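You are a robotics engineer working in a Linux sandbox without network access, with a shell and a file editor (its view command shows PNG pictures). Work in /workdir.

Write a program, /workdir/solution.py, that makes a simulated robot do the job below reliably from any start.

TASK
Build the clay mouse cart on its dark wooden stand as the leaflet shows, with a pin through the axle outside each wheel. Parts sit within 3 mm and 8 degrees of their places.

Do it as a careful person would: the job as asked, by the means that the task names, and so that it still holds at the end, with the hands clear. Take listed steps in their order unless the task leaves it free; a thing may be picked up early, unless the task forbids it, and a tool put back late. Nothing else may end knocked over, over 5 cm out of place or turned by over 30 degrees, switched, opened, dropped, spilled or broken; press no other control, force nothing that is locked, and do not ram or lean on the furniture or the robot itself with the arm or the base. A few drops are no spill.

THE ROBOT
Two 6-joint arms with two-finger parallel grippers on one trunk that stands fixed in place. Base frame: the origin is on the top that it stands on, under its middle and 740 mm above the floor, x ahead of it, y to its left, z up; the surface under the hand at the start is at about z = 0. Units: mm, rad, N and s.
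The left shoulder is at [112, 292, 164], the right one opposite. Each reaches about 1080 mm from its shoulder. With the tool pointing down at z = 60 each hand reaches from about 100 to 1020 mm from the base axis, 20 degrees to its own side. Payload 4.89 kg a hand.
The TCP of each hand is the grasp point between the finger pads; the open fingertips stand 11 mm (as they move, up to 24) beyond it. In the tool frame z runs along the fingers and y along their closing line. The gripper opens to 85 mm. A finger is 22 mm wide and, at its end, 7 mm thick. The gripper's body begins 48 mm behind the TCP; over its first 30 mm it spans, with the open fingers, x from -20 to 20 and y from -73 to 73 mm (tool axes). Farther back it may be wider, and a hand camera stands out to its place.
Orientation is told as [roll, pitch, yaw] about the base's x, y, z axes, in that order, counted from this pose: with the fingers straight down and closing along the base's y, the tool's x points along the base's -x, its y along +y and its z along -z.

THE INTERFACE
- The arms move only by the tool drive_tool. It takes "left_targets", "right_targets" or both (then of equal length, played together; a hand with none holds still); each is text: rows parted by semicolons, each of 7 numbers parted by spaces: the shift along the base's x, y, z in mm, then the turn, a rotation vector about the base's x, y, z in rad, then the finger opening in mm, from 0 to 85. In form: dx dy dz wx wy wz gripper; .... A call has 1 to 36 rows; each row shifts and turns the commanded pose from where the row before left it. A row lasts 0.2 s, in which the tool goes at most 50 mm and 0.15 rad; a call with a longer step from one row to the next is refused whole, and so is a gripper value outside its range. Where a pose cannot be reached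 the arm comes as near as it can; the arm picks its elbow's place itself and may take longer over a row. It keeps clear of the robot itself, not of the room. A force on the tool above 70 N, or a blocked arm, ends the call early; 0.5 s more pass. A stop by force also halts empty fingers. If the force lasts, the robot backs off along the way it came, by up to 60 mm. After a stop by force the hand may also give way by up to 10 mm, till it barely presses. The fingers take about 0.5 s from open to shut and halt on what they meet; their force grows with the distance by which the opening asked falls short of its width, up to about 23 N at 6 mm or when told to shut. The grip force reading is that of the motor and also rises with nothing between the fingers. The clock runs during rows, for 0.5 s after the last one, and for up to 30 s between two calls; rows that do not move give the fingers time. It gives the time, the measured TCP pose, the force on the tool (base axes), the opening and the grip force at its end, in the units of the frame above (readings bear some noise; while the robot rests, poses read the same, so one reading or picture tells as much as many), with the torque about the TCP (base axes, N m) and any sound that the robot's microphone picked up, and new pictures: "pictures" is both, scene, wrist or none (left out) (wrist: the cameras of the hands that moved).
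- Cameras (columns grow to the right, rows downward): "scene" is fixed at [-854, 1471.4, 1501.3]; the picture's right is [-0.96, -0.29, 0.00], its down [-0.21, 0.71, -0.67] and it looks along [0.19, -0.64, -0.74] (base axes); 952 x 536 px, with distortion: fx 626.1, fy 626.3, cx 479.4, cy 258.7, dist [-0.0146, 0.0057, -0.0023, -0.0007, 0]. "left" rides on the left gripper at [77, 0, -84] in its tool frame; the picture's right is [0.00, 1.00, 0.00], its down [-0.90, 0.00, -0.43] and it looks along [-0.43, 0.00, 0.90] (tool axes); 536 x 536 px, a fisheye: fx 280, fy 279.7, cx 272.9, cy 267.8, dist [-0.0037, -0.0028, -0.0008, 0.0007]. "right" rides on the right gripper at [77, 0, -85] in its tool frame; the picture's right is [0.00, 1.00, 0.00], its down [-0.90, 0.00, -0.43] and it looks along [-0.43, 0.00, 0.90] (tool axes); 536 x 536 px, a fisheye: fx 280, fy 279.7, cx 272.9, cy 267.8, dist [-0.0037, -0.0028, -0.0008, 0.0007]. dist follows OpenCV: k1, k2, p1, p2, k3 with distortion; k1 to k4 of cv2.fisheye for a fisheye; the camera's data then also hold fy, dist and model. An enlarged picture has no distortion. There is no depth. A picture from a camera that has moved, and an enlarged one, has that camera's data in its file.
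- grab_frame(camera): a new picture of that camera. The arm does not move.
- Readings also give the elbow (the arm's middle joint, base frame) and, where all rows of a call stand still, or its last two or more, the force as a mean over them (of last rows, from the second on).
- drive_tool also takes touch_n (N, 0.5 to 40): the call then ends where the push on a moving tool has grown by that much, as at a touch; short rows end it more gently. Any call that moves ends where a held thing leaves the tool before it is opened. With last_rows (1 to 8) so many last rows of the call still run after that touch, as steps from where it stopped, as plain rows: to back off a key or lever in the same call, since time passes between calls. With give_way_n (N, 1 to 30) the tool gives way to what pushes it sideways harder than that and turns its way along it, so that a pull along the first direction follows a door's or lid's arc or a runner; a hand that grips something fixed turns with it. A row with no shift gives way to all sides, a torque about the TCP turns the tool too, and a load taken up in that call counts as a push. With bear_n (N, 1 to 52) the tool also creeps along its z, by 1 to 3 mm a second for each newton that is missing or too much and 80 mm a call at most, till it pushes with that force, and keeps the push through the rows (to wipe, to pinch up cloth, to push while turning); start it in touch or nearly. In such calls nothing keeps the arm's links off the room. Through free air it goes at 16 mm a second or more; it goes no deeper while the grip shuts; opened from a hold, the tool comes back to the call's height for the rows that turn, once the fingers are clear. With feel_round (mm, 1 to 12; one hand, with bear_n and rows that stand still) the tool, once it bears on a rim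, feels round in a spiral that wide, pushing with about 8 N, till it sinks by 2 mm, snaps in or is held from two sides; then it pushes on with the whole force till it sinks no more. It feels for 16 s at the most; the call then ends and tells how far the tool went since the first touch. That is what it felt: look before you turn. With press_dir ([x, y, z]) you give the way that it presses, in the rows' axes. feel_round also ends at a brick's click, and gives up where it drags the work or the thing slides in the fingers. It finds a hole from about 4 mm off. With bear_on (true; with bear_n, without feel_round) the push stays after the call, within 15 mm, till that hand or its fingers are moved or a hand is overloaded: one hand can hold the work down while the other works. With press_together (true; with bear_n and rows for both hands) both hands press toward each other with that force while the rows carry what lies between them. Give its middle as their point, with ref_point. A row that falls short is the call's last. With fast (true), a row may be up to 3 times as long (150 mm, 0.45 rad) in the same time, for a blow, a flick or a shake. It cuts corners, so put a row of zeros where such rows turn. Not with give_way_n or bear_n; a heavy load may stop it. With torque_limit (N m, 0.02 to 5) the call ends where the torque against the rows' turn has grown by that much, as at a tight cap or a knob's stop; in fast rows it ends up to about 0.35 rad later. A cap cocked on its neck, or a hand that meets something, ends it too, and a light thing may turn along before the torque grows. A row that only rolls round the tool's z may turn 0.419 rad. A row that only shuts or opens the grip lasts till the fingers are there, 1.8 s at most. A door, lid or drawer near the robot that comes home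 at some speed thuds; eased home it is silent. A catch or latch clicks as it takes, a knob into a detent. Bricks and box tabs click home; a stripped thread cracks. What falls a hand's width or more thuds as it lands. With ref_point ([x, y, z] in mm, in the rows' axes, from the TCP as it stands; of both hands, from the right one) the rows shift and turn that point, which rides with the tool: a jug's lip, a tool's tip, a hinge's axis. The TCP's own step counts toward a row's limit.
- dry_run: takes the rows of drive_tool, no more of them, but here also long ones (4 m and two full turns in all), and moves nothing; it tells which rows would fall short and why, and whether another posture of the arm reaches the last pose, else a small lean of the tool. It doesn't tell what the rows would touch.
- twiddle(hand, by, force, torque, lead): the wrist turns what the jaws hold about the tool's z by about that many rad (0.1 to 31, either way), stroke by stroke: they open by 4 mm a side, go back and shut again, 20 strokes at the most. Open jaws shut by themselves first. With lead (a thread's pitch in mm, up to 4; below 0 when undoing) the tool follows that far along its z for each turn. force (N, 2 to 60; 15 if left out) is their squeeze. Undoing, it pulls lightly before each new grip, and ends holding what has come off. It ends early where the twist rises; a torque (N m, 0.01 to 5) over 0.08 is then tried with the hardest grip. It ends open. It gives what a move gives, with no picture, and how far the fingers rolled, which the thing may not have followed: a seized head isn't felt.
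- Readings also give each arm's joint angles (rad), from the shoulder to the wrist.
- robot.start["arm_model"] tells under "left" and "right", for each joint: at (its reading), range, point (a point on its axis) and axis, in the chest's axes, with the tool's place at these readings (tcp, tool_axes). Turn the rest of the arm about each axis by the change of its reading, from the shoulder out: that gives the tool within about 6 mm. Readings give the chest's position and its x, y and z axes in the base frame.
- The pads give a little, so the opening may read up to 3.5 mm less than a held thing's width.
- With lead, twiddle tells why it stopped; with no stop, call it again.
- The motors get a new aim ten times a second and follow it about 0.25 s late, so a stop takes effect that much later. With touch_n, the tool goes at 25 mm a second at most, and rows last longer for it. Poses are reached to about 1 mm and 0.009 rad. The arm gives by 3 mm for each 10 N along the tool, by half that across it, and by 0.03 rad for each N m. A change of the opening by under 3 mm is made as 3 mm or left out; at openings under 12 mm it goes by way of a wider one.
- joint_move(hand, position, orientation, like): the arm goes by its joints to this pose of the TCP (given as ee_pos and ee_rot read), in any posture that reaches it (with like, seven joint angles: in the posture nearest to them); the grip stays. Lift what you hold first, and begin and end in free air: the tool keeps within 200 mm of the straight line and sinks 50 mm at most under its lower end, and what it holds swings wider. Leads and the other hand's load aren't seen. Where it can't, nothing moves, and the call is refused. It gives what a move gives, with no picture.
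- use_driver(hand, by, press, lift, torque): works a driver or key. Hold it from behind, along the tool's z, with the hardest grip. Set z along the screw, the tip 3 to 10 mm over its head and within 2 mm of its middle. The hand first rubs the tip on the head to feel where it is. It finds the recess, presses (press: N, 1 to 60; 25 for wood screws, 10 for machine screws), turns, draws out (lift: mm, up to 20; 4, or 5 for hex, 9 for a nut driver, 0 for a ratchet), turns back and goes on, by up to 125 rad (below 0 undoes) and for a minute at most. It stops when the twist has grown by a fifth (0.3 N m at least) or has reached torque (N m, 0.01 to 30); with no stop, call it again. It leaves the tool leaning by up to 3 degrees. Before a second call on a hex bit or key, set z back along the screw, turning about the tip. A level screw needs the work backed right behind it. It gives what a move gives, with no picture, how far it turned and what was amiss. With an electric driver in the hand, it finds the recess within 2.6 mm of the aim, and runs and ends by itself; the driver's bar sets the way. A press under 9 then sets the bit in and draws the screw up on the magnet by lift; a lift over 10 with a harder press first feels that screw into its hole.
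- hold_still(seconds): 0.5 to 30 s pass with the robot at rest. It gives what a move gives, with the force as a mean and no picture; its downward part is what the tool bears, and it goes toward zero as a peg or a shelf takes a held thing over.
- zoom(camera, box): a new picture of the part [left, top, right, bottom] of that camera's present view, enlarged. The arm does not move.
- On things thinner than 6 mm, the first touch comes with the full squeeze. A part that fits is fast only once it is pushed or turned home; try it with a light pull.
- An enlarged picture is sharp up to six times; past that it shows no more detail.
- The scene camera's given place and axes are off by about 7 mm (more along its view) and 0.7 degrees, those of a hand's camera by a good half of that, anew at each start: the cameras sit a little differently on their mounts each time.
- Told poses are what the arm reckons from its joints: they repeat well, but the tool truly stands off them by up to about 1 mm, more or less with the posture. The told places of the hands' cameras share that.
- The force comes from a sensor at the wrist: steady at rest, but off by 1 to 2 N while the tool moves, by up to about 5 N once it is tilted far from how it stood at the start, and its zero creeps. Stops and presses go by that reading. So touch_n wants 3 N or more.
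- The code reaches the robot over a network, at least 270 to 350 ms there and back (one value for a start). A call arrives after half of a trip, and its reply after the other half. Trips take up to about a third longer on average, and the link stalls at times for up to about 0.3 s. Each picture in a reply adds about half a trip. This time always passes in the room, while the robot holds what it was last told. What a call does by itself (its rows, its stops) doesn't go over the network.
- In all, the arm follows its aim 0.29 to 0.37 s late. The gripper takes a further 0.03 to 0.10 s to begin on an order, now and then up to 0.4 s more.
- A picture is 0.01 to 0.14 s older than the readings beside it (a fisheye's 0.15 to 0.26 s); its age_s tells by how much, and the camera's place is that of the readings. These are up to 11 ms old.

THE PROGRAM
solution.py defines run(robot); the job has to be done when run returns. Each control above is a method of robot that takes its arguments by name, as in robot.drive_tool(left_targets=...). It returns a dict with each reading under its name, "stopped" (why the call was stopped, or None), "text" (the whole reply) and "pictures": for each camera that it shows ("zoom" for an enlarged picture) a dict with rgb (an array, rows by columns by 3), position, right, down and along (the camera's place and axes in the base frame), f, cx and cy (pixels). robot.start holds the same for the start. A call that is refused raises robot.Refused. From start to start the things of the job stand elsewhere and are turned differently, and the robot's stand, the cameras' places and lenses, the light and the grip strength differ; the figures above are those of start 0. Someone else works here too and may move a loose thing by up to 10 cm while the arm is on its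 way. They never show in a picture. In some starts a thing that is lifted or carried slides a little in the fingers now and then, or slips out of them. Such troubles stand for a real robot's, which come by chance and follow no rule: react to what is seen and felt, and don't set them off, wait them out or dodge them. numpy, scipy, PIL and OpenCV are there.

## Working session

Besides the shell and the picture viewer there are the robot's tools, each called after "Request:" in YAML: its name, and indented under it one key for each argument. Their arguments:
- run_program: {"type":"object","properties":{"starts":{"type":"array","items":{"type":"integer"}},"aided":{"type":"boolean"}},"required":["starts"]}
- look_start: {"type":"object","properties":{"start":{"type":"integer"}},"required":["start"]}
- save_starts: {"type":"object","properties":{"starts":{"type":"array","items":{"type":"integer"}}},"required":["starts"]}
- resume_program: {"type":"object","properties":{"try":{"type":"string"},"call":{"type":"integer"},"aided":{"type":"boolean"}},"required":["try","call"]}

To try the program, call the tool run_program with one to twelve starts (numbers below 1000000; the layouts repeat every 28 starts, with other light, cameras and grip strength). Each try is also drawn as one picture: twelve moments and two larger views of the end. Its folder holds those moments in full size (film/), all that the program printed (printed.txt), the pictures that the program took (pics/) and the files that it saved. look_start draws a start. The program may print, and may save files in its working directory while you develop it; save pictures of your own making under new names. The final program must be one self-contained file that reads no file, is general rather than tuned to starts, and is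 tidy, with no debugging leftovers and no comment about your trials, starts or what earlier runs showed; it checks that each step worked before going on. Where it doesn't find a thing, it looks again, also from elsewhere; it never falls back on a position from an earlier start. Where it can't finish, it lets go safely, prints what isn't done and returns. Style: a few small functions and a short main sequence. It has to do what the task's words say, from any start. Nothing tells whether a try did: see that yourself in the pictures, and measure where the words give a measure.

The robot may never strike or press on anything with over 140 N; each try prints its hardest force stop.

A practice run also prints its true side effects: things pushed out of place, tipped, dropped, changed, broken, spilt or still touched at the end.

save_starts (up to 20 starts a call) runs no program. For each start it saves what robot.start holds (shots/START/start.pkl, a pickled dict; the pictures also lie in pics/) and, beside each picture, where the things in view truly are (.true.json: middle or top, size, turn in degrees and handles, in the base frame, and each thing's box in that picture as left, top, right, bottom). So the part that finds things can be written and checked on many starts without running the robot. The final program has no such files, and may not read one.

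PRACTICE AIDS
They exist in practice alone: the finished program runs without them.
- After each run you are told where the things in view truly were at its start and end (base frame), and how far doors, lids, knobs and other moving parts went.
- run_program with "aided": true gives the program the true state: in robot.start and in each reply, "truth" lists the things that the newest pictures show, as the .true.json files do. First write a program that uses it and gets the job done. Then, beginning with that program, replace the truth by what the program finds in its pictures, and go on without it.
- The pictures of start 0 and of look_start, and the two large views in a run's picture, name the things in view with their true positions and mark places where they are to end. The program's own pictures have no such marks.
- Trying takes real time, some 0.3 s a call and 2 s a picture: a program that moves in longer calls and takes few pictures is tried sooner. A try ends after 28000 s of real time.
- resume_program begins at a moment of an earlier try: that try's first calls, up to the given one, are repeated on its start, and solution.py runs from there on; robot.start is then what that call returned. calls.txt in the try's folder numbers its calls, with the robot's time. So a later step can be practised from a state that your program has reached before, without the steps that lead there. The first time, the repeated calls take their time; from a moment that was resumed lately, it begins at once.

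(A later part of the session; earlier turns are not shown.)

```bash
cd /workdir && cat src/s1.py src/s2.py
```

```text
"""Builds the clay mouse cart on its stand: body, four wheels, four pins, throne, parasol.

Every part is modelled as a few convex pieces. The same pieces are fitted to the edges in
the hand cameras' pictures and are kept clear of by the arms. Poses are 4 x 4 matrices in
mm; angles are in degrees, except for joints and twists.
"""
from dataclasses import dataclass
from functools import cache
from itertools import combinations, product

import cv2
import numpy as np
from numpy.linalg import inv, norm
from scipy.spatial import ConvexHull
from scipy.spatial.distance import cdist
from scipy.spatial.transform import Rotation

UP = np.array([0.0, 0.0, 1.0])


class Setback(Exception):
    """An attempt has failed, and can be made again."""


# ---------------------------------------------------------------------------- geometry

def pose(at=(0, 0, 0), x=0, y=0, z=0):
    T = np.eye(4)
    T[:3, :3], T[:3, 3] = Rotation.from_euler("xyz", [x, y, z], degrees=True).as_matrix(), at
    return T


DOWN = pose(y=180)


def twisted(twist):
    """The pose for a shift followed by a rotation vector."""
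    T = np.eye(4)
    T[:3, :3], T[:3, 3] = Rotation.from_rotvec(twist[3:]).as_matrix(), twist[:3]
    return T


def twist_between(A, B):
    return np.r_[B[:3, 3] - A[:3, 3], Rotation.from_matrix(B[:3, :3] @ A[:3, :3].T).as_rotvec()]


def shifted(T, shift):
    T = T.copy()
    T[:3, 3] += shift
    return T


def moved(T, twist):
    """T shifted, and turned about its own origin: the reverse of twist_between."""
    return shifted(twisted(np.r_[0, 0, 0, twist[3:]]) @ shifted(T, -T[:3, 3]), T[:3, 3] + twist[:3])


def carry(T, points):
    return np.asarray(points) @ T[:3, :3].T + T[:3, 3]


def carry_balls(T, balls):
    return np.c_[carry(T, balls[:, :3]), balls[:, 3]]


def unit(vector):
    return vector / norm(vector)


def angle(a, b):
    return np.degrees(np.arccos(np.clip(unit(a) @ unit(b), -1, 1)))


def box(low, high, bevel=0.0):
    middle, half = np.add(high, low) / 2, np.subtract(high, low) / 2
    signs = np.array(list(product((-1, 1), repeat=3)))
    return np.vstack([middle + signs * (half - bevel * (1 - axis)) for axis in np.eye(3)])


def lathe(profile, sides=24):
    """Points of a shape turned about z from (radius, z) pairs."""
    a = np.arange(sides) * 2 * np.pi / sides
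    return np.vstack([np.c_[r * np.cos(a), r * np.sin(a), np.full(sides, z)] for r, z in profile])


def egg(middle, radii):
    a = np.linspace(0, np.pi, 11)
    return lathe(zip(np.sin(a), np.cos(a)), 16) * radii + middle


class Piece:
    """A convex solid of one colour."""

    def __init__(self, colour, *points):
        hull = ConvexHull(np.vstack(points))
        self.colour, self.points = colour, hull.points[hull.vertices]
        bounds = np.r_[np.c_[np.eye(3), -hull.max_bound], np.c_[-np.eye(3), hull.min_bound]]
        self.planes = np.unique(np.r_[hull.equations, bounds].round(3), axis=0)
        self.faces = hull.points[hull.simplices]

    def skin(self):
        """Points along its edges, a few mm apart."""
        points = np.linspace(self.faces, np.roll(self.faces, 1, axis=1), 30).reshape(-1, 3)
        points = np.vstack([self.points, points])
        return points[np.unique(np.round(points / 5), axis=0, return_index=True)[1]]


class Solids:
    """Lists of pieces, each list at its pose, for queries on all at once."""

    def __init__(self, placed):
        planes = [piece.planes @ inv(T) for pieces, T in placed for piece in pieces]
        self.starts = np.cumsum([0] + [len(p) for p in planes[:-1]])
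        self.planes = np.float32(np.vstack(planes)).T

    def heights(self, points):
        return np.float32(points) @ self.planes[:3] + self.planes[3]

    def distance(self, points):
        return np.maximum.reduceat(self.heights(points), self.starts, axis=1).min(axis=1)

    def entry(self, eye, points):
        """Per point and piece: how far along from eye to point the ray enters it (inf: never)."""
        start = self.heights([eye]) + 0.05
        rise = self.heights(points) + 0.05 - start
        cross = -start / (rise + 1e-9)
        enter = np.maximum.reduceat(np.where(rise < 0, cross, 0), self.starts, axis=1)
        leave = np.minimum.reduceat(np.where(rise >= 0, cross, 9), self.starts, axis=1)
        return np.where(enter < leave, enter, np.inf)


# ---------------------------------------------------------------------------- the parts

def stand_pieces():
    peg = lathe([(4, 58), (4, 64), (1.7, 68.5)], 16)
    return [Piece("brown", box([-100, -85, 0], [100, 85, 15], 1.2)),
            Piece("brown", box([-28, -22, 14], [28, 22, 58], 1.2)),
            Piece("wood", peg + [20, 0, 0]), Piece("wood", peg - [20, 0, 0])]


def body_pieces():
    """The origin is under the middle of the deck; x points to the mouse's nose."""
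    axle = carry(pose(x=90), lathe([(3.4, -77), (5.95, -72.8), (5.95, 72.8), (3.4, 77)]))
    mouth = lathe([(2.3, 0)], 16)
    mouth[:, 2] = np.sqrt(6.05 ** 2 - mouth[:, 0] ** 2)
    pieces = [Piece("clay", box([-74.7, -27.7, 0], [74.7, 27.7, 12], 1.2)),
              Piece("clay", lathe([(12, 12), (10, 32.3)]) - [60, 0, 0]),
              Piece("hole", lathe([(4.2, 32.3), (4.2, 32.4)], 16) - [60, 0, 0]),
              Piece("wood", box([-13, -5, 12], [-3, 5, 20.5]), box([-11.4, -3.4, 12], [-4.6, 3.4, 24])),
              Piece("clay", egg([56.4, 0, 23.9], [23.8, 16.3, 17.6])),
              Piece("clay", egg([73.9, 0, 33.2], 12.6), egg([99.8, 0, 31.9], 2))]
    for side in (-1, 1):
        x = 46 * side
        pieces += [Piece("clay", egg([73, 11.5 * side, 46], [2.5, 7, 8])),
                   Piece("clay", box([x - 10.8, -39.8, -17], [x + 10.8, 39.8, 0], 1.4)),
                   Piece("wood", axle + [x, 0, -8.5]),
                   Piece("hole", mouth + [x, 65.4, -8.5]), Piece("hole", mouth + [x, -65.4, -8.5])]
    return pieces


def wheel_pieces():
    return [Piece("green", lathe([(27.2, -7), (29, -5.2), (29, 5.2), (27.2, 7)], 48))]


def pin_pieces():
    """The origin is at the point."""
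    return [Piece("yellow", lathe([(0.9, 0), (2.05, 4), (2.05, 18)], 16)),
            Piece("yellow", lathe([(4.3, 18), (4.3, 38)], 16)),
            Piece("yellow", lathe([(4.3, 38), (6.3, 40.5), (6.3, 53), (3.9, 56)]))]


def throne_pieces():
    """The origin is under the middle of the seat; x points forward."""
    a = np.linspace(0, np.pi, 13)
    arch = np.r_[np.c_[25 * np.cos(a), 31.6 + 20.2 * np.sin(a)], [[25, 17], [-25, 17]]]
    return [Piece("red", box([-25, -25, 0], [25, 25, 18], 1.8)),
            Piece("red", *[np.c_[np.full(len(arch), x), arch] for x in (-24.7, -17.3)]),
            Piece("hole", box([-5.25, -5.25, -0.1], [5.25, 5.25, 0]))]


def parasol_pieces():
    """The origin is at the stick's point."""
    return [Piece("wood", lathe([(1.7, 0), (4, 4.3), (4, 86.5)], 16)),
            Piece("orange", lathe([(35.1, 86.5), (36, 92), (24, 100), (7, 106)], 36)),
            Piece("orange", lathe([(7, 104), (7, 121), (3.5, 124)], 16))]


def rack_under(thing):
    """What holds a wheel or a pin that stands upright on a board, or None."""
    (x, y, z), axis = thing.middle, thing.pose[:3, 2]
    if thing.kind is WHEEL and abs(axis[2]) < 0.3 and 36 < z < 47:
        return [Piece(None, box([-14, -31, 0], [14, 31, 26]))], pose([x, y, 0], z=np.degrees(np.arctan2(*axis[1::-1])))
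    if thing.kind is PIN and axis[2] > 0.9 and 36 < z < 48:
        return [Piece(None, lathe([(14, 0), (14, 32)], 12))], pose([x, y, 0])


def facing_robot(T):
    """Of the stand's two like poses, the one in which the mouse will face the robot."""
    return T if T[0, 0] < 0 else T @ pose(z=180)


def fingertip(opening):
    """How far the fingers reach beyond the TCP."""
    return np.sqrt(57.5 ** 2 - (opening / 2 - 5.5) ** 2) - 33


FINGERTIPS = [Piece("finger", box([-11, 42.5, -27], [11, 49.5, 10]) * [1, side, 1]) for side in (-1, 1)]


@dataclass(eq=False)
class Grip:
    pose: np.ndarray    # of the tool, in the part's frame
    width: float
    cost: float


def grips(frame, width, reach, tilts, cost=0):
    """Grips along the frame's y, tilted about it, with the fingertips that far past its origin."""
    return [Grip(frame @ pose(y=tilt) @ pose(z=side) @ DOWN @ pose([0, 0, reach - fingertip(width)]), width, cost)
            for tilt in tilts for side in (0, 180)]


@dataclass(eq=False)
class Kind:
    name: str
    count: int
    pieces: list
    colour: str
    area: float         # of its silhouette, roughly
    weight: float       # in N
    twins: list         # the turns that leave it looking the same
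    rests: list         # the (x, y) turns in which it lies on a flat top
    leans: list         # other turns in which it may be found
    grips: list
    lookalikes: tuple = ()      # the turns that are easily taken for one another

    def __post_init__(self):
        self.points = np.vstack([piece.skin() for piece in self.pieces])
        self.middle = (self.points.min(axis=0) + self.points.max(axis=0)) / 2
        self.size = 2 * norm(self.points - self.middle, axis=1).max()


@dataclass(eq=False)
class Thing:
    kind: Kind
    pose: np.ndarray

    @property
    def middle(self):
        return carry(self.pose, self.kind.middle)

    @property
    def points(self):
        return carry(self.pose, self.kind.points)

    @property
    def solid(self):
        return self.kind.pieces, self.pose


ROUND = [pose(z=z) for z in range(0, 360, 15)]
STAND = Kind("stand", 1, stand_pieces(), "brown", 34000, 9, [pose()], [(0, 0)], [], [])
BODY = Kind("body", 1, body_pieces(), "clay", 9000, 4.5, [pose()], [(0, 0)], [(150, 0), (-150, 0), (180, 0)],
            grips(pose([8, 0, 6]), 56, 10, (0, 15, -15, 30, -30))
            + grips(pose([-10, 0, 6]), 56, 10, (0, 15, -15, 30, -30), cost=1)
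            + grips(pose([18, 0, 6]), 56, 8, (20, 30), cost=1)
            + grips(pose([14, 0, 6], x=13), 56, 9, (0, 15, 30), cost=5)
            + grips(pose([14, 0, 6], x=-13), 56, 9, (0, 15, 30), cost=5), (pose(z=180),))
WHEEL = Kind("wheel", 4, wheel_pieces(), "green", 1600, 1, ROUND + [T @ pose(x=180) for T in ROUND],
             [(0, 0)], [(0, 25), (0, 65), (0, 90)],
             grips(pose(x=90), 14, -17, [0]) + grips(pose(), 58, 7, (75, 90), cost=2)
             + grips(pose([0, 0, -5]), 58, -9, (35, 45), cost=3))
PIN = Kind("pin", 4, pin_pieces(), "yellow", 300, 0.3, ROUND, [(0, 85)], [(0, 0), (0, 55), (0, 115)],
           grips(pose([0, 0, 44]), 12.6, 0, [0]) + grips(pose([0, 0, 44]), 12.6, -2, [20], cost=1)
           + grips(pose([0, 0, 39]), 12.6, -4, (35, 45, 55), cost=2)
           + grips(pose([0, 0, 44]), 12.6, 3, (85, 115), cost=8))
THRONE = Kind("throne", 1, throne_pieces(), "red", 2800, 1.4, [pose()], [(0, 0), (0, -90), (90, 0), (-90, 0)],
              [(0, 20), (0, -20), (20, 0), (-20, 0), (0, 140)],
              grips(pose([-21, 0, 40], z=90), 8, 8, (0, 20, -20, 45, -45, 90, -90))
              + grips(pose([-5, 0, 10]), 50, 4, (0, 20, -20, 45, -45, 90, -90, 135, -135, 180), cost=1),
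              (pose(z=90), pose(z=180), pose(z=270)))
PARASOL = Kind("parasol", 1, parasol_pieces(), "orange", 2500, 0.7, ROUND, [(0, 68), (0, 135)],
               [(0, 0), (0, 90), (0, 112), (0, 157)],
               grips(pose([0, 0, 116]), 14, 4, (0, 15, 30, 45, 60))
               + grips(pose([0, 0, 52]), 8, 8, (70, 80, 90, 100, 112, 124, 135, 150), cost=1)
               + grips(pose([0, 0, 64]), 8, 6, (90, 100, 112, 124), cost=2))
KINDS = [STAND, BODY, WHEEL, PIN, THRONE, PARASOL]


@dataclass(eq=False)
class Slot:
    """Where a part belongs on its base, and the shift that takes it off there."""
    name: str
    kind: Kind
    base: Kind
    pose: np.ndarray
    way_out: np.ndarray


AXLE_ENDS = {"rear left": (-1, 1), "front left": (1, 1), "rear right": (-1, -1), "front right": (1, -1)}
SLOTS = [Slot("body", BODY, STAND, pose([0, 0, 59]), 10 * UP),
         *[Slot(f"{name} wheel", WHEEL, BODY, pose([46 * x, 49.4 * y, -8.5], x=90), np.array([0, 34.6 * y, 0]))
           for name, (x, y) in AXLE_ENDS.items()],
         *[Slot(f"{name} pin", PIN, BODY, pose([46 * x, 65.4 * y, -20.5]), 18 * UP)
           for name, (x, y) in AXLE_ENDS.items()],
         Slot("throne", THRONE, BODY, pose([-8, 0, 12]), 12 * UP),
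         Slot("parasol", PARASOL, BODY, pose([-60, 0, 13]), 19.3 * UP)]

# ---------------------------------------------------------------------------- seeing

# Hue and strength of a colour in the plane of log(R/G) and log(G/B), then how far each may vary.
COLOURS = {"red": (0, 1.05, 12, 0.35), "clay": (30, 0.72, 9, 0.25), "orange": (43, 0.95, 9, 0.3),
           "yellow": (79, 1.15, 9, 0.4), "green": (150, 0.72, 20, 0.45),
           "brown": (25, 0.38, 16, 0.4), "wood": (67, 0.31, 14, 0.45), "board": (55, 0.3, 8, 0.2)}
DARKS = {"hole": 4.1, "finger": 4.9}     # the log of the brightness that they stay under
FAINT, LIKELY, SURE, CERTAIN = 0.42, 0.62, 0.75, 0.9     # shares of an outline that lie on edges


def tint(rgb):
    return -np.diff(np.log(rgb + 8), axis=-1)


class View:
    """An enlarged picture, with the hand that took it."""

    def __init__(self, picture, hand):
        self.hand, self.f, self.centre = hand, picture["f"], np.array([picture["cx"], picture["cy"]])
        self.rgb = cv2.GaussianBlur(np.float32(picture["rgb"]), (0, 0), 0.9)
        axes = Rotation.from_matrix(np.c_[picture["right"], picture["down"], picture["along"]])
        self.told = twisted(np.r_[picture["position"], axes.as_rotvec()])
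        self.tool = self.gripper = None
        slopes = (np.indices(self.rgb.shape[:2]).T - self.centre) / self.f
        self.weights = np.float32(1 + (slopes ** 2).sum(axis=2)) ** -2

    @property
    def pose(self):
        return self.told @ self.hand.camera_error

    @property
    def eye(self):
        return self.pose[:3, 3]

    def pixels(self, points):
        local = carry(inv(self.pose), points)
        return self.centre + self.f * local[..., :2] / np.maximum(local[..., 2:], 1)

    def ray(self, pixel):
        return unit(self.pose[:3, :3] @ np.r_[(pixel - self.centre) / self.f, 1])

    def scale(self, point):
        """Pixels per mm at that point."""
        return self.f / max(carry(inv(self.pose), point)[2], 20)

    def shows(self, pixels):
        return ((pixels > 6) & (pixels < len(self.rgb) - 6)).all(axis=-1)

    def likeness(self, rgb, colour):
        if colour in DARKS:
            return np.clip((DARKS[colour] - np.log(rgb + 8).mean(axis=-1)) / 0.4, 0, 1)
        a, b = np.moveaxis(tint(rgb) - self.hand.white, -1, 0)
        if colour == "table":
            return (np.hypot(a, b) < 0.16) & (rgb.min(axis=-1) > 65)
        hue, strength, hue_spread, spread = COLOURS[colour]
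        off_hue = (np.degrees(np.arctan2(b, a)) - hue) / hue_spread
        return np.exp(-(off_hue ** 2 + (np.log(np.hypot(a, b) / strength + 1e-3) / spread) ** 2) / 2)

    def votes(self, points, colour):
        """For each point: 1 if it shows in that colour, -1 if in another, 0 if not at all."""
        pixels = self.pixels(points)
        columns, rows = np.moveaxis(np.int32(np.clip(pixels, 0, len(self.rgb) - 1)), -1, 0)
        return self.shows(pixels) * np.where(self.likeness(self.rgb[rows, columns], colour) > 0.15, 1, -1)

    def blobs(self, colour):
        mask = cv2.morphologyEx(np.uint8(self.likeness(self.rgb, colour) > 0.15), cv2.MORPH_OPEN, np.ones((3, 3)))
        count, labels, stats, _ = cv2.connectedComponentsWithStats(
            cv2.morphologyEx(mask, cv2.MORPH_CLOSE, np.ones((9, 9))))
        return [np.uint8(labels == i) for i in range(1, count) if stats[i, cv2.CC_STAT_AREA] > 60]

    def centroid(self, mask):
        """The pixel of the mean ray through the mask."""
        moments = cv2.moments(mask * self.weights)
        return np.array([moments["m10"], moments["m01"]]) / max(moments["m00"], 1)


def white_of(view):
    """The tint of the pale table top."""
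    pixels = view.rgb[::4, ::4].reshape(-1, 3)
    pixels = pixels[(pixels.max(axis=1) < 245) & (pixels.min(axis=1) > np.median(pixels.min(axis=1)))]
    return np.median(tint(pixels), axis=0)


def meeting_point(views, pixels):
    """Where the rays through these pixels come closest, and by how much they miss it."""
    rays = [view.ray(pixel) for view, pixel in zip(views, pixels)]
    across = [np.eye(3) - np.outer(ray, ray) for ray in rays]
    point = np.linalg.solve(sum(across) + 1e-9 * np.eye(3), sum(a @ v.eye for a, v in zip(across, views)))
    return point, max(norm(a @ (point - v.eye)) for a, v in zip(across, views))


def outline(pieces, T, view, blockers):
    """Visible points on the pieces' silhouettes, their outward normals in the picture, their colours."""
    points, normals, owners = [], [], []
    for index, piece in enumerate(pieces):
        corners = carry(T, piece.points)
        pixels = view.pixels(corners)
        ring = cv2.convexHull(np.float32(pixels), returnPoints=False).ravel()
        ring = np.r_[ring, ring[0]]
        sides = np.diff(pixels[ring], axis=0)
        lengths = norm(sides, axis=1) + 1e-9
        run = np.r_[0, np.cumsum(lengths)]
        at = np.arange(1, run[-1], max(np.clip(1.5 * view.scale(corners[0]), 3, 8), run[-1] / 600))
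        side = np.searchsorted(run, at) - 1
        points.append(np.column_stack([np.interp(at, run, corners[ring, axis]) for axis in range(3)]))
        normals.append(sides[side, ::-1] * [1, -1] / lengths[side, None])
        owners.append(np.full(len(at), index))
    points, normals, owners = np.vstack(points), np.vstack(normals), np.concatenate(owners)
    keep = view.shows(view.pixels(points))
    points, normals, owners = points[keep], normals[keep], owners[keep]
    colours = np.array([piece.colour for piece in pieces])
    entry = Solids([(pieces, T)]).entry(view.eye, points)
    entry[np.arange(len(points)), owners] = np.inf
    keep = ~((entry < 1) | (np.isfinite(entry) & (colours[owners, None] == colours))).any(axis=1)
    keep &= blockers.entry(view.eye, points).min(axis=1) > 1
    return points[keep], normals[keep], colours[owners[keep]]


def edges(view, pixels, normals, colours, reach):
    """How far out along each normal the colour ends, and how sure that is (0 to 1)."""
    steps = np.arange(-reach - 5, reach + 6)
    at = np.float32(pixels[:, None] + normals[:, None] * steps[:, None])
    strips = cv2.remap(view.rgb, at[..., 0], at[..., 1], cv2.INTER_LINEAR, borderMode=cv2.BORDER_REPLICATE)
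    like = np.zeros(strips.shape[:2])
    for colour in set(colours):
        like[colours == colour] = np.sqrt(view.likeness(strips[colours == colour], colour))
    root = np.sqrt(strips + 4)
    slope = norm(root[:, 5:-3] - root[:, 3:-5], axis=2)
    before, here, after = slope[:, :-2], slope[:, 1:-1], slope[:, 2:]
    inside = (like[:, 1:-9] + like[:, 2:-8] + like[:, 3:-7]) / 3
    outside = (like[:, 9:-1] + like[:, 8:-2]) / 2
    merit = here / (here + 1) * inside * (1 - 0.7 * outside) * (here >= before) * (here >= after)
    steps = steps[5:-5]
    best = np.arange(len(pixels)), np.argmax(merit * np.exp(-(steps / reach) ** 2), axis=1)
    between = (before - after)[best] / (2 * (before - 2 * here + after)[best] - 1e-6)
    return steps[best[1]] + np.clip(between, -0.5, 0.5), np.minimum(merit[best] / 0.15, 1)


def edge_equations(pieces, T, view, blockers, frame, reach):
    """For each outline point: its miss in pixels, how that changes with a twist of the pieces
    (about frame) and of the camera, its weight, and whether it lies on an edge."""
    points, normals, colours = outline(pieces, T, view, blockers)
    if len(points) == 0:
        return np.zeros(0), np.zeros((0, 12)), np.zeros(0), np.zeros(0)
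    scale = view.scale(points.mean(axis=0))
    span = int(np.clip(reach * scale, 3, 60))
    miss, sure = edges(view, view.pixels(points), normals, colours, span)
    seen, local = carry(inv(view.pose), points), carry(inv(frame), points)
    push = np.c_[normals, -(normals * seen[:, :2]).sum(axis=1) / seen[:, 2]] * view.f / seen[:, 2:]
    pull = push @ view.pose[:3, :3].T @ frame[:3, :3]
    weight = sure / (1 + (3 * miss / span) ** 2) ** 2 / (2 + (0.45 * scale) ** 2)
    slopes = np.c_[pull, np.cross(local, pull), -push, -np.cross(seen, push)]
    return miss, slopes, weight, sure * (abs(miss) < 1 + 0.3 * scale)


def fit(kind, start, views, others, leeway=(8, 8, 8, 12, 12, 12), frame=None, calibrate=False):
    """The pose near start that puts the outline on the pictures' edges, and the share that lies on them.

    leeway tells how far start may be off, along and about the axes of frame. With calibrate, the
    error in the camera's told place is solved for as well, and the open fingertips are fitted too.
    """
    frame = pose(carry(start, kind.middle)) if frame is None else frame
    prior = (np.r_[leeway, [6, 6, 10, 0.6, 0.6, 0.6]] * np.tile(np.repeat([1, np.pi / 180], 3), 2)) ** -2
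    blockers = [Solids([view.gripper, *others]) for view in views]
    solved, T, reach = np.zeros(12), start, min(3 + max(leeway[:3]) * kind.size / 200, 16)
    shown = 0
    for _ in range(30):
        H, gradient, hits = np.diag(prior), -prior * solved, []
        for view, blocker in zip(views, blockers):
            miss, J, weight, hit = edge_equations(kind.pieces, T, view, blocker, frame, reach)
            terms = [(miss, J * np.repeat([1, calibrate], 6), weight)]
            if calibrate:
                links = Solids([(view.gripper[0][2:], view.tool)])
                miss, J, weight, _ = edge_equations(FINGERTIPS, view.tool, view, links, frame, reach)
                terms.append((miss, J * np.repeat([0, 1], 6), weight))
            for miss, J, weight in terms:
                H, gradient = H + J.T * weight @ J, gradient + J.T @ (weight * miss)
            hits += list(hit)
        if not hits:
            return start, 0
        shown = shown or len(hits)
        step = np.linalg.solve(H, gradient)
        solved += step
        T = frame @ twisted(step[:6]) @ inv(frame) @ T
        views[0].hand.camera_error = views[0].hand.camera_error @ twisted(step[6:])
        if norm(step[:3]) + norm(step[3:6]) * kind.size / 2 + norm(step[6:9]) < 0.08 * reach:
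            if reach < 0.8:
                break
            reach *= 0.6
    return T, sum(hits) / max(len(hits), shown)


def best_fit(kind, start, views, others, **options):
    """Like fit, but a lookalike of the pose is taken if it does clearly better."""
    T, share = fit(kind, start, views, others, **options)
    rivals = [fit(kind, T @ turn, views, others) for turn in kind.lookalikes if FAINT < share < CERTAIN]
    for U, other in rivals: note('    rival', kind.name, round(share, 2), round(other, 2)) #DBG
    return max([(T, share)] + [rival for rival in rivals if rival[1] > share + 0.05], key=lambda pair: pair[1])


def silhouette(kind, T, view):
    """The pixels that the thing would cover with its main colour."""
    mask = np.zeros(view.rgb.shape[:2], np.uint8)
    for piece in kind.pieces:
        if piece.colour == kind.colour:
            cv2.fillConvexPoly(mask, cv2.convexHull(np.int32(view.pixels(carry(T, piece.points)) + 0.5)), 1)
    return mask


def overlap(a, b):
    return cv2.countNonZero(a & b) / max(cv2.countNonZero(a | b), 1)


def sightings(kind, views):
    """The points where two views agree on a blob of the kind's colour and size, with those views and blobs."""
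    seen = [[(view, mask, view.centroid(mask)) for mask in view.blobs(kind.colour)] for view in views]
    found = []
    for first, second in combinations(seen, 2):
        for both, masks, pixels in (zip(*pair) for pair in product(first, second)):
            point, miss = meeting_point(both, pixels)
            areas = [mask.sum() / view.scale(point) ** 2 / kind.area for view, mask in zip(both, masks)]
            if miss < 4 + 0.12 * kind.size and -0.2 * kind.size < point[2] < 200 and 0.3 < min(areas) < max(areas) < 3:
                found.append((miss, point, both, masks))
    return [sighting[1:] for sighting in sorted(found, key=lambda sighting: sighting[0])]


def guesses(kind, point, views, masks):
    """The poses near the point whose silhouettes best match these blobs."""
    found = []
    for (x, y), z in product(kind.rests + kind.leans, range(0, 360, 15)):
        T = pose(point, x, y, z) @ pose(-kind.middle)
        T = shifted(T, point - meeting_point(views, [v.centroid(silhouette(kind, T, v)) for v in views])[0])
        match = np.mean([overlap(silhouette(kind, T, v), mask) for v, mask in zip(views, masks)])
        if match > 0.35 and all(abs(match - other) > 1e-3 for other, _ in found):
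            found.append((match, T))
    return [T for _, T in sorted(found, key=lambda guess: -guess[0])[:6]]


def showing(views, thing):
    return [view for view in views if view.shows(view.pixels(thing.points)).mean() > 0.7]


def apart(thing, other):
    return norm(thing.middle - other.middle) > 0.3 * thing.kind.size


def recognise(kind, views, known, others):
    """Things of this kind in the views, apart from the known ones; the surest first."""
    found = []
    for point, both, masks in sightings(kind, views):
        taken = known + [thing for share, thing in found if share > SURE]
        if all(norm(thing.middle - point) > 0.3 * kind.size for thing in taken):
            for start in guesses(kind, point, both, masks):
                T, share = best_fit(kind, start, views, others)
                found.append((share, Thing(kind, T)))
    things = []
    for share, thing in sorted(found, key=lambda pair: -pair[0]):
        if all(apart(thing, other) for other in known + things):
            note('seen', kind.name, thing.middle.round(1), round(angle(thing.pose[:3, 2], UP)), round(share, 2)) #DBG
            if share > LIKELY and thing.points[:, 2].min() > -5 and len(showing(views, thing)) > 1:
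                things.append(thing)
    return things


def leaflet_print(views):
    """Points of the leaflet's print that both views show."""
    sift = cv2.SIFT_create(contrastThreshold=0.02)
    found = [sift.detectAndCompute(cv2.cvtColor(np.uint8(v.rgb), cv2.COLOR_RGB2GRAY), None) for v in views]
    points = []
    for best, next_best in cv2.BFMatcher().knnMatch(found[0][1], found[1][1], k=2):
        pixels = np.array([found[0][0][best.queryIdx].pt, found[1][0][best.trainIdx].pt])
        point, miss = meeting_point(views, pixels)
        if best.distance < 0.85 * next_best.distance and miss < 1.5 and 15 < point[2] < 280:
            points.append(point)
    return np.reshape(points, (-1, 3))


def leaflet_tent(views):
    """The leaflet, folded like a tent, as a solid whose front holds most of its print; or None."""
    points, length, depth, ridge, height = leaflet_print(views), 420, 195, 153, 265
    feet = [(carry(pose(z=-turn), points) @ [1, 0, -ridge / height], turn) for turn in np.arange(-30, 30, 0.5)]
    on_front, x, turn = max(((abs(foot - x) < 3, x, turn) for foot, turn in feet for x in foot),
                            key=lambda plane: plane[0].sum(), default=(np.zeros(0), 0, 0))
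    if on_front.sum() < 60:
        return None
    along = carry(pose(z=-turn), points[on_front])[:, 1]
    half = max(length - np.ptp(along) / 2, length / 2) + 3
    corners = [(dx, y, z) for y in (-half, half) for dx, z in ((0, 0), (ridge, height), (depth, 0))]
    return [Piece(None, np.array(corners))], pose(z=turn) @ pose([x, (along.min() + along.max()) / 2, 0])
```

```bash
cd /workdir && cat src/s3.py src/s4.py
```

```text
# ---------------------------------------------------------------------------- the arms

CAMERA = pose([77, 0, -84], y=-25.5) @ pose(z=90)
FISHEYE_F, FISHEYE_CENTRE, FISHEYE_SIZE = 280, np.array([273, 268]), 536
UPPER_ARM, FOREARM, WRIST_ASIDE, WRIST_AHEAD, HAND_LENGTH = 425, 392.2, 134, 100, 242
JOINT_RANGES = np.array([[-2.9, 2.9], [-1.0, 1.9], [0.2, 2.76], [-1.1, 4.7], [0.35, 2.8], [-2.95, 2.95]])
TRAVEL_HEIGHT, CLUTTER_HEIGHT = 135, 90

# The table, the camera mast, the walls ahead and on the right, and the shelves on the right wall.
ROOM = [Piece(None, box(low, high)) for low, high in (
    ([-900, -900, -900], [900, 1200, 0]), ([-160, -60, 0], [110, 60, 130]), ([-200, -40, 0], [40, 40, 1500]),
    ([700, -900, 0], [1200, 1200, 1500]), ([-900, -1200, 0], [900, -690, 1500]), ([-900, -900, 345], [900, -487, 490]),
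    ([-900, -900, 345], [900, -525, 670]), ([-900, -900, 670], [900, -487, 1500]))]
UNSEEN = [Piece(None, box([520, -200, 0], [900, 500, 280]))]    # kept out of till the leaflet is found


def gripper_pieces(opening):
    """What hides things from a camera."""
    y, tip = opening / 2, fingertip(opening)
    finger = [box([-11.3, y - 1.1, tip - 38], [11.3, y + 6.8, tip + 0.4]),
              box([-7.5, y + 6, tip - 45], [7.5, y + 13.5, tip - 6]),
              np.r_[box([-15, y - 1, tip - 50], [15, y + 33, tip - 38]), box([-20, 5, -95], [20, 72, -65])]]
    return [Piece(None, points * [1, side, 1]) for points in finger for side in (-1, 1)] + [
        Piece(None, box([-20, -30, -95], [20, 30, -47]))]


@cache
def gripper_balls(opening):
    """Rows of x, y, z and radius that fill the gripper and its camera."""
    y, tip = opening / 2, fingertip(opening)
    pad = [(x, y + 3.2, tip - z, 3.5) for x in (-7.5, 0, 7.5) for z in (3.5, 9, 15, 22, 30)]
    back = [(0, y + 6.5, tip - z, 6.5) for z in (13, 22, 31, 40)] + [(x, y + 10, tip - 9.5, 3.5) for x in (-4, 4)]
    links = [np.linspace((x, y + 7, tip - 47, 8), (x * 1.8, 13, -80, 9), 4) for x in (-6, 6)] + [
        np.linspace((x, y + 25, tip - 52, 9), (x, 62, -68 - 0.27 * opening, 9), 4) for x in (-5, 5)]
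    finger = np.vstack([pad, back, *links, (0, 8, -69, 22), (0, 20, -92, 25)])
    trunk = [(0, 0, z, 42) for z in (-125, -160, -200)] + [(-42, 0, -100, 25), (55, 0, -112, 14), (81, 0, -99, 24)]
    return np.vstack([finger, finger * [1, -1, 1, 1], trunk])


def ball_gap(these, those):
    return (cdist(these[:, :3], those[:, :3]) - these[:, 3:] - those[:, 3]).min()


def straight(A, B, step):
    """Poses evenly spaced on the way from A to B."""
    twist = twist_between(A, B)
    count = int(max(norm(twist[:3]) / step, norm(twist[3:]) / 0.12)) + 1
    return [moved(A, twist * t) for t in np.arange(1, count + 1) / count]


@dataclass(eq=False)
class Load(Thing):
    """A part between the fingers; its pose is in the tool's frame."""
    grasped: np.ndarray     # its pose as the fingers closed, or since it last slid
    width: float
    origin: np.ndarray      # where it was picked up
    tries: int = 0


class Hand:
    """One arm with its gripper and camera."""

    def __init__(self, robot, name):
        self.robot, self.name, self.reading = robot, name, robot.start
        self.side = 1 if name == "right" else -1
        self.shoulder = np.array([60, -420 * self.side, 164])
        self.home = pose([400, -260 if name == "right" else 620, 330]) @ DOWN
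        self.pose, self.opening = self.measured(), 85
        self.mounts, self.camera_error, self.white = [], np.eye(4), np.zeros(2)
        self.load = None
        self.trail = []     # where its swings through free air have ended, the latest first
        self.parked = np.vstack([self.chain(self.joints(self.home))[1], [*self.home[:3, 3] + 70 * UP, 110]])

    def measured(self):
        return pose(self.reading[f"{self.name}_ee_pos"], *np.degrees(self.reading[f"{self.name}_ee_rot"])) @ DOWN

    def width(self):
        return self.reading[f"{self.name}_width"]

    def force(self):
        return np.array(self.reading[f"{self.name}_wrist_force"])

    def joints(self, T):
        """The joint angles for a tool pose, elbow up, or None if it is out of reach."""
        x, y, z = T[:3, 3] - HAND_LENGTH * T[:3, 2] - self.shoulder
        if np.hypot(x, y) < WRIST_ASIDE + 15:
            return None
        pan = np.arctan2(y, x) - self.side * np.arcsin(WRIST_ASIDE / np.hypot(x, y))
        c, s = np.cos(pan), np.sin(pan)
        M = np.array([[c, s, 0], [-s, c, 0], [0, 0, 1]]) @ T[:3, :3] * [-1, 1, -1]
        pitch = np.arctan2(M[0, 2], M[2, 2])
        out, up = c * x + s * y - WRIST_AHEAD * np.cos(pitch), z + WRIST_AHEAD * np.sin(pitch)
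        stretch = (out ** 2 + up ** 2 - UPPER_ARM ** 2 - FOREARM ** 2) / (2 * UPPER_ARM * FOREARM)
        bend = np.arccos(np.clip(stretch, -1, 1))
        lift = np.arctan2(out, up) - np.arctan2(FOREARM * np.sin(bend), UPPER_ARM + FOREARM * np.cos(bend))
        q = np.array([pan, lift, bend, lift + bend - pitch, np.arccos(M[1, 2]), np.arctan2(M[1, 0], M[1, 1])])
        return q if ((q > JOINT_RANGES[:, 0]) & (q < JOINT_RANGES[:, 1])).all() else None

    def chain(self, q):
        """The tool's pose at these joint angles, and balls that fill the arm from its foot on."""
        pan, lift, bend, pitch = q[0], q[1], q[1] + q[2], q[1] + q[2] - q[3]
        aside = np.array([0, self.side, 0])
        elbow = UPPER_ARM * np.array([np.sin(lift), 0, np.cos(lift)])
        knuckle = elbow + FOREARM * np.array([np.sin(bend), 0, np.cos(bend)])
        wrist = knuckle + WRIST_ASIDE * aside + WRIST_AHEAD * np.array([np.cos(pitch), 0, -np.sin(pitch)])
        links = [(-130 * UP, 0 * UP, 65, 3), (70 * aside, 138 * aside, 65, 2),
                 (138 * aside, elbow + 138 * aside, 52, 8), (elbow + 20 * aside, elbow + 150 * aside, 60, 3),
                 (elbow + 7 * aside, knuckle + 7 * aside, 42, 9),
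                 (knuckle - 15 * aside, knuckle + WRIST_ASIDE * aside, 46, 4), (wrist, wrist, 62, 1)]
        balls = np.vstack([np.linspace([*a, radius], [*b, radius], count) for a, b, radius, count in links])
        base = pose(self.shoulder, z=np.degrees(pan))
        turn = Rotation.from_euler("YXZ", [pitch, q[4] - np.pi / 2, q[5]]).as_rotvec()
        return base @ twisted(np.r_[wrist, turn]) @ DOWN @ pose([0, 0, HAND_LENGTH]), carry_balls(base, balls)

    def swing(self, A, B):
        """Tool poses on the way from A to B at even joint speeds, or None."""
        start, end = self.joints(A), self.joints(B)
        if start is None or end is None:
            return None
        for count in range(1, 200):
            poses = [A] + [self.chain(q)[0] for q in np.linspace(start, end, count + 1)[1:]]
            steps = np.array([twist_between(a, b) for a, b in zip(poses, poses[1:])])
            if norm(steps[:, :3], axis=1).max() < 44 and norm(steps[:, 3:], axis=1).max() < 0.14:
                return poses[1:]

    def drive(self, poses, **options):
        """Goes through the poses and comes to rest; tells whether the last was reached."""
        poses = [self.pose] + list(poses) + [poses[-1]]
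        rows = [" ".join(f"{value:.5f}" for value in [*twist_between(a, b), self.opening])
                for a, b in zip(poses, poses[1:])]
        for first in range(0, len(rows), 36):
            targets = {f"{self.name}_targets": ";".join(rows[first:first + 36])}
            self.reading = self.robot.drive_tool(**targets, **options)
            if self.reading["stopped"]:
                break
        self.pose = self.measured()
        return not self.reading["stopped"] and self.is_at(poses[-1])

    def is_at(self, T):
        short = twist_between(self.pose, T)
        return norm(short[:3]) < 8 and norm(short[3:]) < 0.1

    def slide(self, T, step=25, **options):
        return self.drive(straight(self.pose, T, step), **options)

    def set_opening(self, opening):
        self.opening = float(np.clip(opening, 0, 85))
        self.reading = self.robot.drive_tool(**{f"{self.name}_targets": f"0 0 0 0 0 0 {self.opening:.1f}"})

    def photo(self, point, size):
        """An enlarged picture of that many mm around the point."""
        local = carry(inv(self.pose @ CAMERA @ self.camera_error), point)
        depth = max(local[2], 0.3 * norm(local))
        corners = (local[:2] + np.array([[-1, -1], [1, -1], [1, 1], [-1, 1]]) * size / 2) / depth
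        slopes = norm(corners, axis=1, keepdims=True) + 1e-9
        u, v = np.clip(FISHEYE_CENTRE + FISHEYE_F * corners * np.arctan(slopes) / slopes, 0, FISHEYE_SIZE).T
        left, top = min(max(u[0], u[3]), FISHEYE_SIZE - 30), min(max(v[0], v[1]), FISHEYE_SIZE - 30)
        window = [left, top, max(min(u[1], u[2]), left + 30), max(min(v[2], v[3]), top + 30)]
        view = View(self.robot.zoom(camera=self.name, box=[round(x) for x in window])["pictures"]["zoom"], self)
        self.mounts.append(twist_between(CAMERA, inv(self.measured()) @ view.told))
        mount = np.mean(self.mounts, axis=0)
        self.pose = view.tool = view.told @ inv(moved(CAMERA, mount))
        view.gripper = gripper_pieces(self.width()), view.tool
        return view



# ---------------------------------------------------------------------------- the bench

SIGHT_LINES = [pose(z=z) @ pose(y=-lean) @ pose(z=-z) for lean in (24, 36, 10) for z in range(30, 390, 40)]
REGIONS = [(350, 140), (370, -100), (350, 380), (480, -290), (250, -260), (520, -140), (220, 440), (480, 520),
           (190, 80), (330, 620), (590, -420)]
WAYPOINTS = [[pose([x, y, 330]) @ DOWN] for x, y in ((420, 140), (420, -80), (340, 60))]
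WAYS_UP = [(0, 0, 1), (-1, 0, 2), (0, 1, 2), (0, -1, 2), (1, 0, 2), (0, 2, 1), (0, 1, 0)]   # y: to the arm's own side
TABLE = np.mgrid[140:701:5, -460:741:5, 0:1].T[0]
BOARD_TOP = 12


class Bench:
    """The hands, and what they have seen on the table."""

    def __init__(self, robot):
        self.robot = robot
        self.hands = self.right, self.left = Hand(robot, "right"), Hand(robot, "left")
        self.leaflet, self.boards, self.racks, self.things = (UNSEEN, pose()), [], [], []
        self.tried = []     # tool poses that have had their chance
        self.slack = 0      # mm by which the arms may come closer to things than they usually do
        self.setback = None
        self.bare, self.boarded = np.zeros((2, *TABLE.shape[:2]))    # votes for each point of TABLE
        self.regions = [np.array([x, y, 30]) for x, y in REGIONS]

    def other(self, hand):
        return self.left if hand is self.right else self.right

    def nearer_hand(self, point):
        return self.right if point[1] < -130 else self.left

    def free_hand(self, point):
        hand = self.nearer_hand(point)
        return self.other(hand) if hand.load else hand

    def known(self, kind):
        return [thing for thing in self.things if thing.kind is kind]

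    def around(self, *but):
        return [(ROOM, pose()), self.leaflet, *self.racks] + [t.solid for t in self.things if t not in but]

    def repeats(self, T):
        return sum(norm(twist_between(T, U) * [1, 1, 1, 40, 40, 40]) < 15 for U in self.tried if norm(T - U) < 15)

    def clearance(self, hand, T, solids, opening):
        """The least gap between the arm at that tool pose and anything else, itself included."""
        q = hand.joints(T)
        if q is None:
            return -np.inf
        arm, gripper = hand.chain(q)[1], carry_balls(T, gripper_balls(opening))
        balls = np.vstack([gripper, arm[5:]])
        spare = np.where(norm(balls[:, :3] - T[:3, 3], axis=1) > 100, 6, 0)
        return min((solids.distance(balls[:, :3]) - balls[:, 3] - spare).min() + self.slack,
                   ball_gap(gripper, arm[:22]) - 22, ball_gap(balls, self.other(hand).parked) - 10)

    def no_way(self, what):
        """The setback for a plan that has failed; the next plan gets more slack."""
        self.slack = min(self.slack + 1.5, 3)
        return Setback(f"there is no way {what}")

    def route(self, hand, goal, opening=None):
        """Tool poses that lead up and over everything, and those from there down to the goal; or None."""
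        solids, opening = Solids(self.around()), opening or hand.width()
        held = np.zeros((0, 3)) if hand.load is None else hand.load.points[::4]

        def gap(T):
            return min(self.clearance(hand, T, solids, opening), solids.distance(carry(T, held)).min(initial=99))

        def lowest(T):
            return carry(T, np.vstack([gripper_balls(opening)[:, :3], held]))[:, 2].min()

        def climb(T, height):
            poses, least = [T], min(gap(T) - 1, 6)
            while T is not None and lowest(T) < height and len(poses) < 20:
                steps = (shifted(T, 25 * unit(np.multiply(way, [1, -hand.side, 1]))) for way in WAYS_UP)
                T = next((step for step in steps if all(gap(U) > least for U in straight(T, step, 15))), None)
                poses += [] if T is None else [T]
            return poses

        for height in (TRAVEL_HEIGHT, 2 * TRAVEL_HEIGHT):
            up, down = climb(hand.pose, height), climb(goal, height)[::-1]
            needed = min(4, gap(up[-1]) - 1, gap(down[0]) - 1)
            floor = min(CLUTTER_HEIGHT, lowest(up[-1]) - 5, lowest(down[0]) - 5)
            for back, onward in product((0, 2, 3, 4), ([], *WAYPOINTS, [hand.home])):
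                via = hand.trail[:back] + onward
                swings = list(map(hand.swing, [up[-1], *via], [*via, down[0]]))
                if all(swings) and all(lowest(T) > floor and gap(T) > needed for swing in swings for T in swing):
                    return up[1:] + sum(swings, []), down[1:]

    def follow(self, hand, route):
        if route is None:
            raise self.no_way(f"for the {hand.name} hand")
        over, down = route
        hand.trail.insert(0, over[-1])
        if not hand.drive(over) or down and not hand.drive(down, touch_n=10):
            self.tried.append((over + down)[-1])
            raise Setback(f"the {hand.name} hand did not get through")

    def park(self, hand):
        if not hand.is_at(hand.home):
            self.follow(hand, self.route(hand, hand.home))

    def travel(self, hand, goal):
        self.park(self.other(hand))
        self.follow(hand, self.route(hand, goal))

    def outlook(self, hand, point, distance, heading, taken):
        """A route to where the camera sees the point along a line well apart from those taken, or None."""
        def novelty(line):
            return min([angle(line[:3, 2], view.eye - point) for view in taken] + [38])

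        solids, screen = Solids(self.around()), Solids([self.leaflet])
        for line, turn in product(sorted(SIGHT_LINES, key=novelty, reverse=True), (0, 45, -45, 90, -90)):
            eye = point + distance * line[:3, 2]
            T = moved(pose(eye, y=8.5, z=heading + turn), twist_between(pose(), line) / 2) @ DOWN @ pose(-CAMERA[:3, 3])
            in_sight = screen.entry(eye, [point]).min() > 0.8
            if novelty(line) > 12 and in_sight and not self.repeats(T) and self.clearance(hand, T, solids, 85) > 12:
                route = self.route(hand, T)
                if route:
                    return route

    def look(self, hand, point, size, headings=(0, 0, 0)):
        """Pictures of that many mm around the point, one for each heading of the tool."""
        views = []
        self.park(self.other(hand))
        for heading in headings:
            route = self.outlook(hand, point, 135 + size / 2, heading, views)
            if route:
                self.follow(hand, route)
                if hand.opening < 85:
                    hand.set_opening(85)
                views.append(hand.photo(point, size))
        return views

    def calibrate(self, hand):
        """Finds the stand and, from it, how the hand's camera truly sits."""
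        for point in [stand.middle for stand in self.known(STAND)] + self.regions:
            views = self.look(hand, point, 400, headings=(0, 90, -90, 0))
            hand.white = white_of(views[0]) if views else hand.white
            for start in (T for sighting in sightings(STAND, views) for T in guesses(STAND, *sighting)[:1]):
                hand.camera_error = pose()
                T, share = fit(STAND, shifted(start, (1 - start[2, 3]) * UP), views, [],
                               leeway=(10, 10, 1, 0.05, 0.05, 10), calibrate=True)
                note('calibrate', hand.name, len(views), euler(T), euler(hand.camera_error), round(share, 2)) #DBG
                if share > SURE:
                    self.things = [Thing(STAND, facing_robot(T))]
                    return
        raise Setback("the stand is not in sight")

    def find_leaflet(self, hand):
        """Returns two pictures that show the leaflet, if there are such."""
        for x, y in ((410, 140), (340, 140), (410, 0), (340, 280)):
            views = []
            for aside in (-70, 70):
                self.travel(hand, pose([x, y + aside, 370], y=-22) @ DOWN)
                views.append(hand.photo(carry(hand.pose @ CAMERA, [0, -60, 300]), 520))
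            if leaflet_tent(views):
                return views
        raise Setback("the leaflet is not in sight")

    def get_bearings(self):
        self.things = []
        views = self.find_leaflet(self.right)
        self.leaflet = leaflet_tent(views)
        for hand in (self.right, self.left):
            self.calibrate(hand)
        self.leaflet = leaflet_tent(views) or self.leaflet
        note('leaflet', carry(self.leaflet[1], self.leaflet[0][0].points).round().tolist()) #DBG

    def track(self, thing, views, leeway, fitter=fit):
        """Fits a thing anew; returns how much of its outline shows."""
        T, share = fitter(thing.kind, thing.pose, views, self.sight_blockers(thing, views), leeway=leeway)
        note('  track', thing.kind.name, euler(T), 'by', twist_between(thing.pose, T)[:3], round(share, 2)) #DBG
        if share > FAINT:
            thing.pose = T
        return share

    def sight_blockers(self, thing, views):
        load = views[0].hand.load
        held = [] if load is None else [(load.kind.pieces, views[0].tool @ load.pose)]
        return self.around(thing)[1:] + held

    def search_next(self, point):
        self.regions.insert(0, np.r_[point[:2], 30])

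    def map_table(self, views):
        """Notes where the table is bare, and where the boards lie."""
        for view in views:
            self.bare = np.clip(self.bare + view.votes(TABLE, "table"), -3, 3)
            self.boarded = np.clip(self.boarded + view.votes(TABLE + BOARD_TOP * UP, "board"), -3, 3)
        count, labels = cv2.connectedComponents(
            cv2.morphologyEx(np.uint8(self.boarded > 0), cv2.MORPH_OPEN, np.ones((5, 5))))
        areas = [np.float32(TABLE[labels == label, :2]) for label in range(1, count)]
        outlines = [cv2.boxPoints((middle, np.add(size, 7), turn))
                    for middle, size, turn in (cv2.minAreaRect(area) for area in areas if len(area) > 200)]
        self.boards = [Piece(None, *[np.c_[corners, [z] * 4] for z in (0, BOARD_TOP)]) for corners in outlines]

    def scan(self, hand, point, size):
        """Brings up to date what is known of the things around the point."""
        views = self.look(hand, point, size)
        self.map_table(views)
        shares = {thing: self.track(thing, views, (4, 4, 4, 8, 8, 8), best_fit)
                  for thing in self.things if len(showing(views, thing)) > 1}
        doubted = [thing for thing in shares if shares[thing] <= LIKELY]
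        self.things = [thing for thing in self.things if thing not in doubted]
        for kind in KINDS:
            missing = kind.count - len(self.known(kind))
            if missing:
                self.things += recognise(kind, views, self.known(kind), self.around()[1:])[:missing]
        for thing in doubted:
            alike = self.known(thing.kind)
            if len(alike) < thing.kind.count and all(apart(thing, other) for other in alike):
                if shares[thing] > FAINT:
                    self.things.append(thing)
                else:
                    self.search_next(thing.middle)
        for stand in self.known(STAND):
            stand.pose = facing_robot(stand.pose)
        for rack in filter(None, map(rack_under, self.things)):
            self.racks = [old for old in self.racks if norm(old[1][:3, 3] - rack[1][:3, 3]) > 15] + [rack]

    def search(self):
        """Scans the region that is next in turn."""
        point = self.regions.pop(0)
        self.regions.append(point)
        self.scan(self.free_hand(point), point, 420)
```

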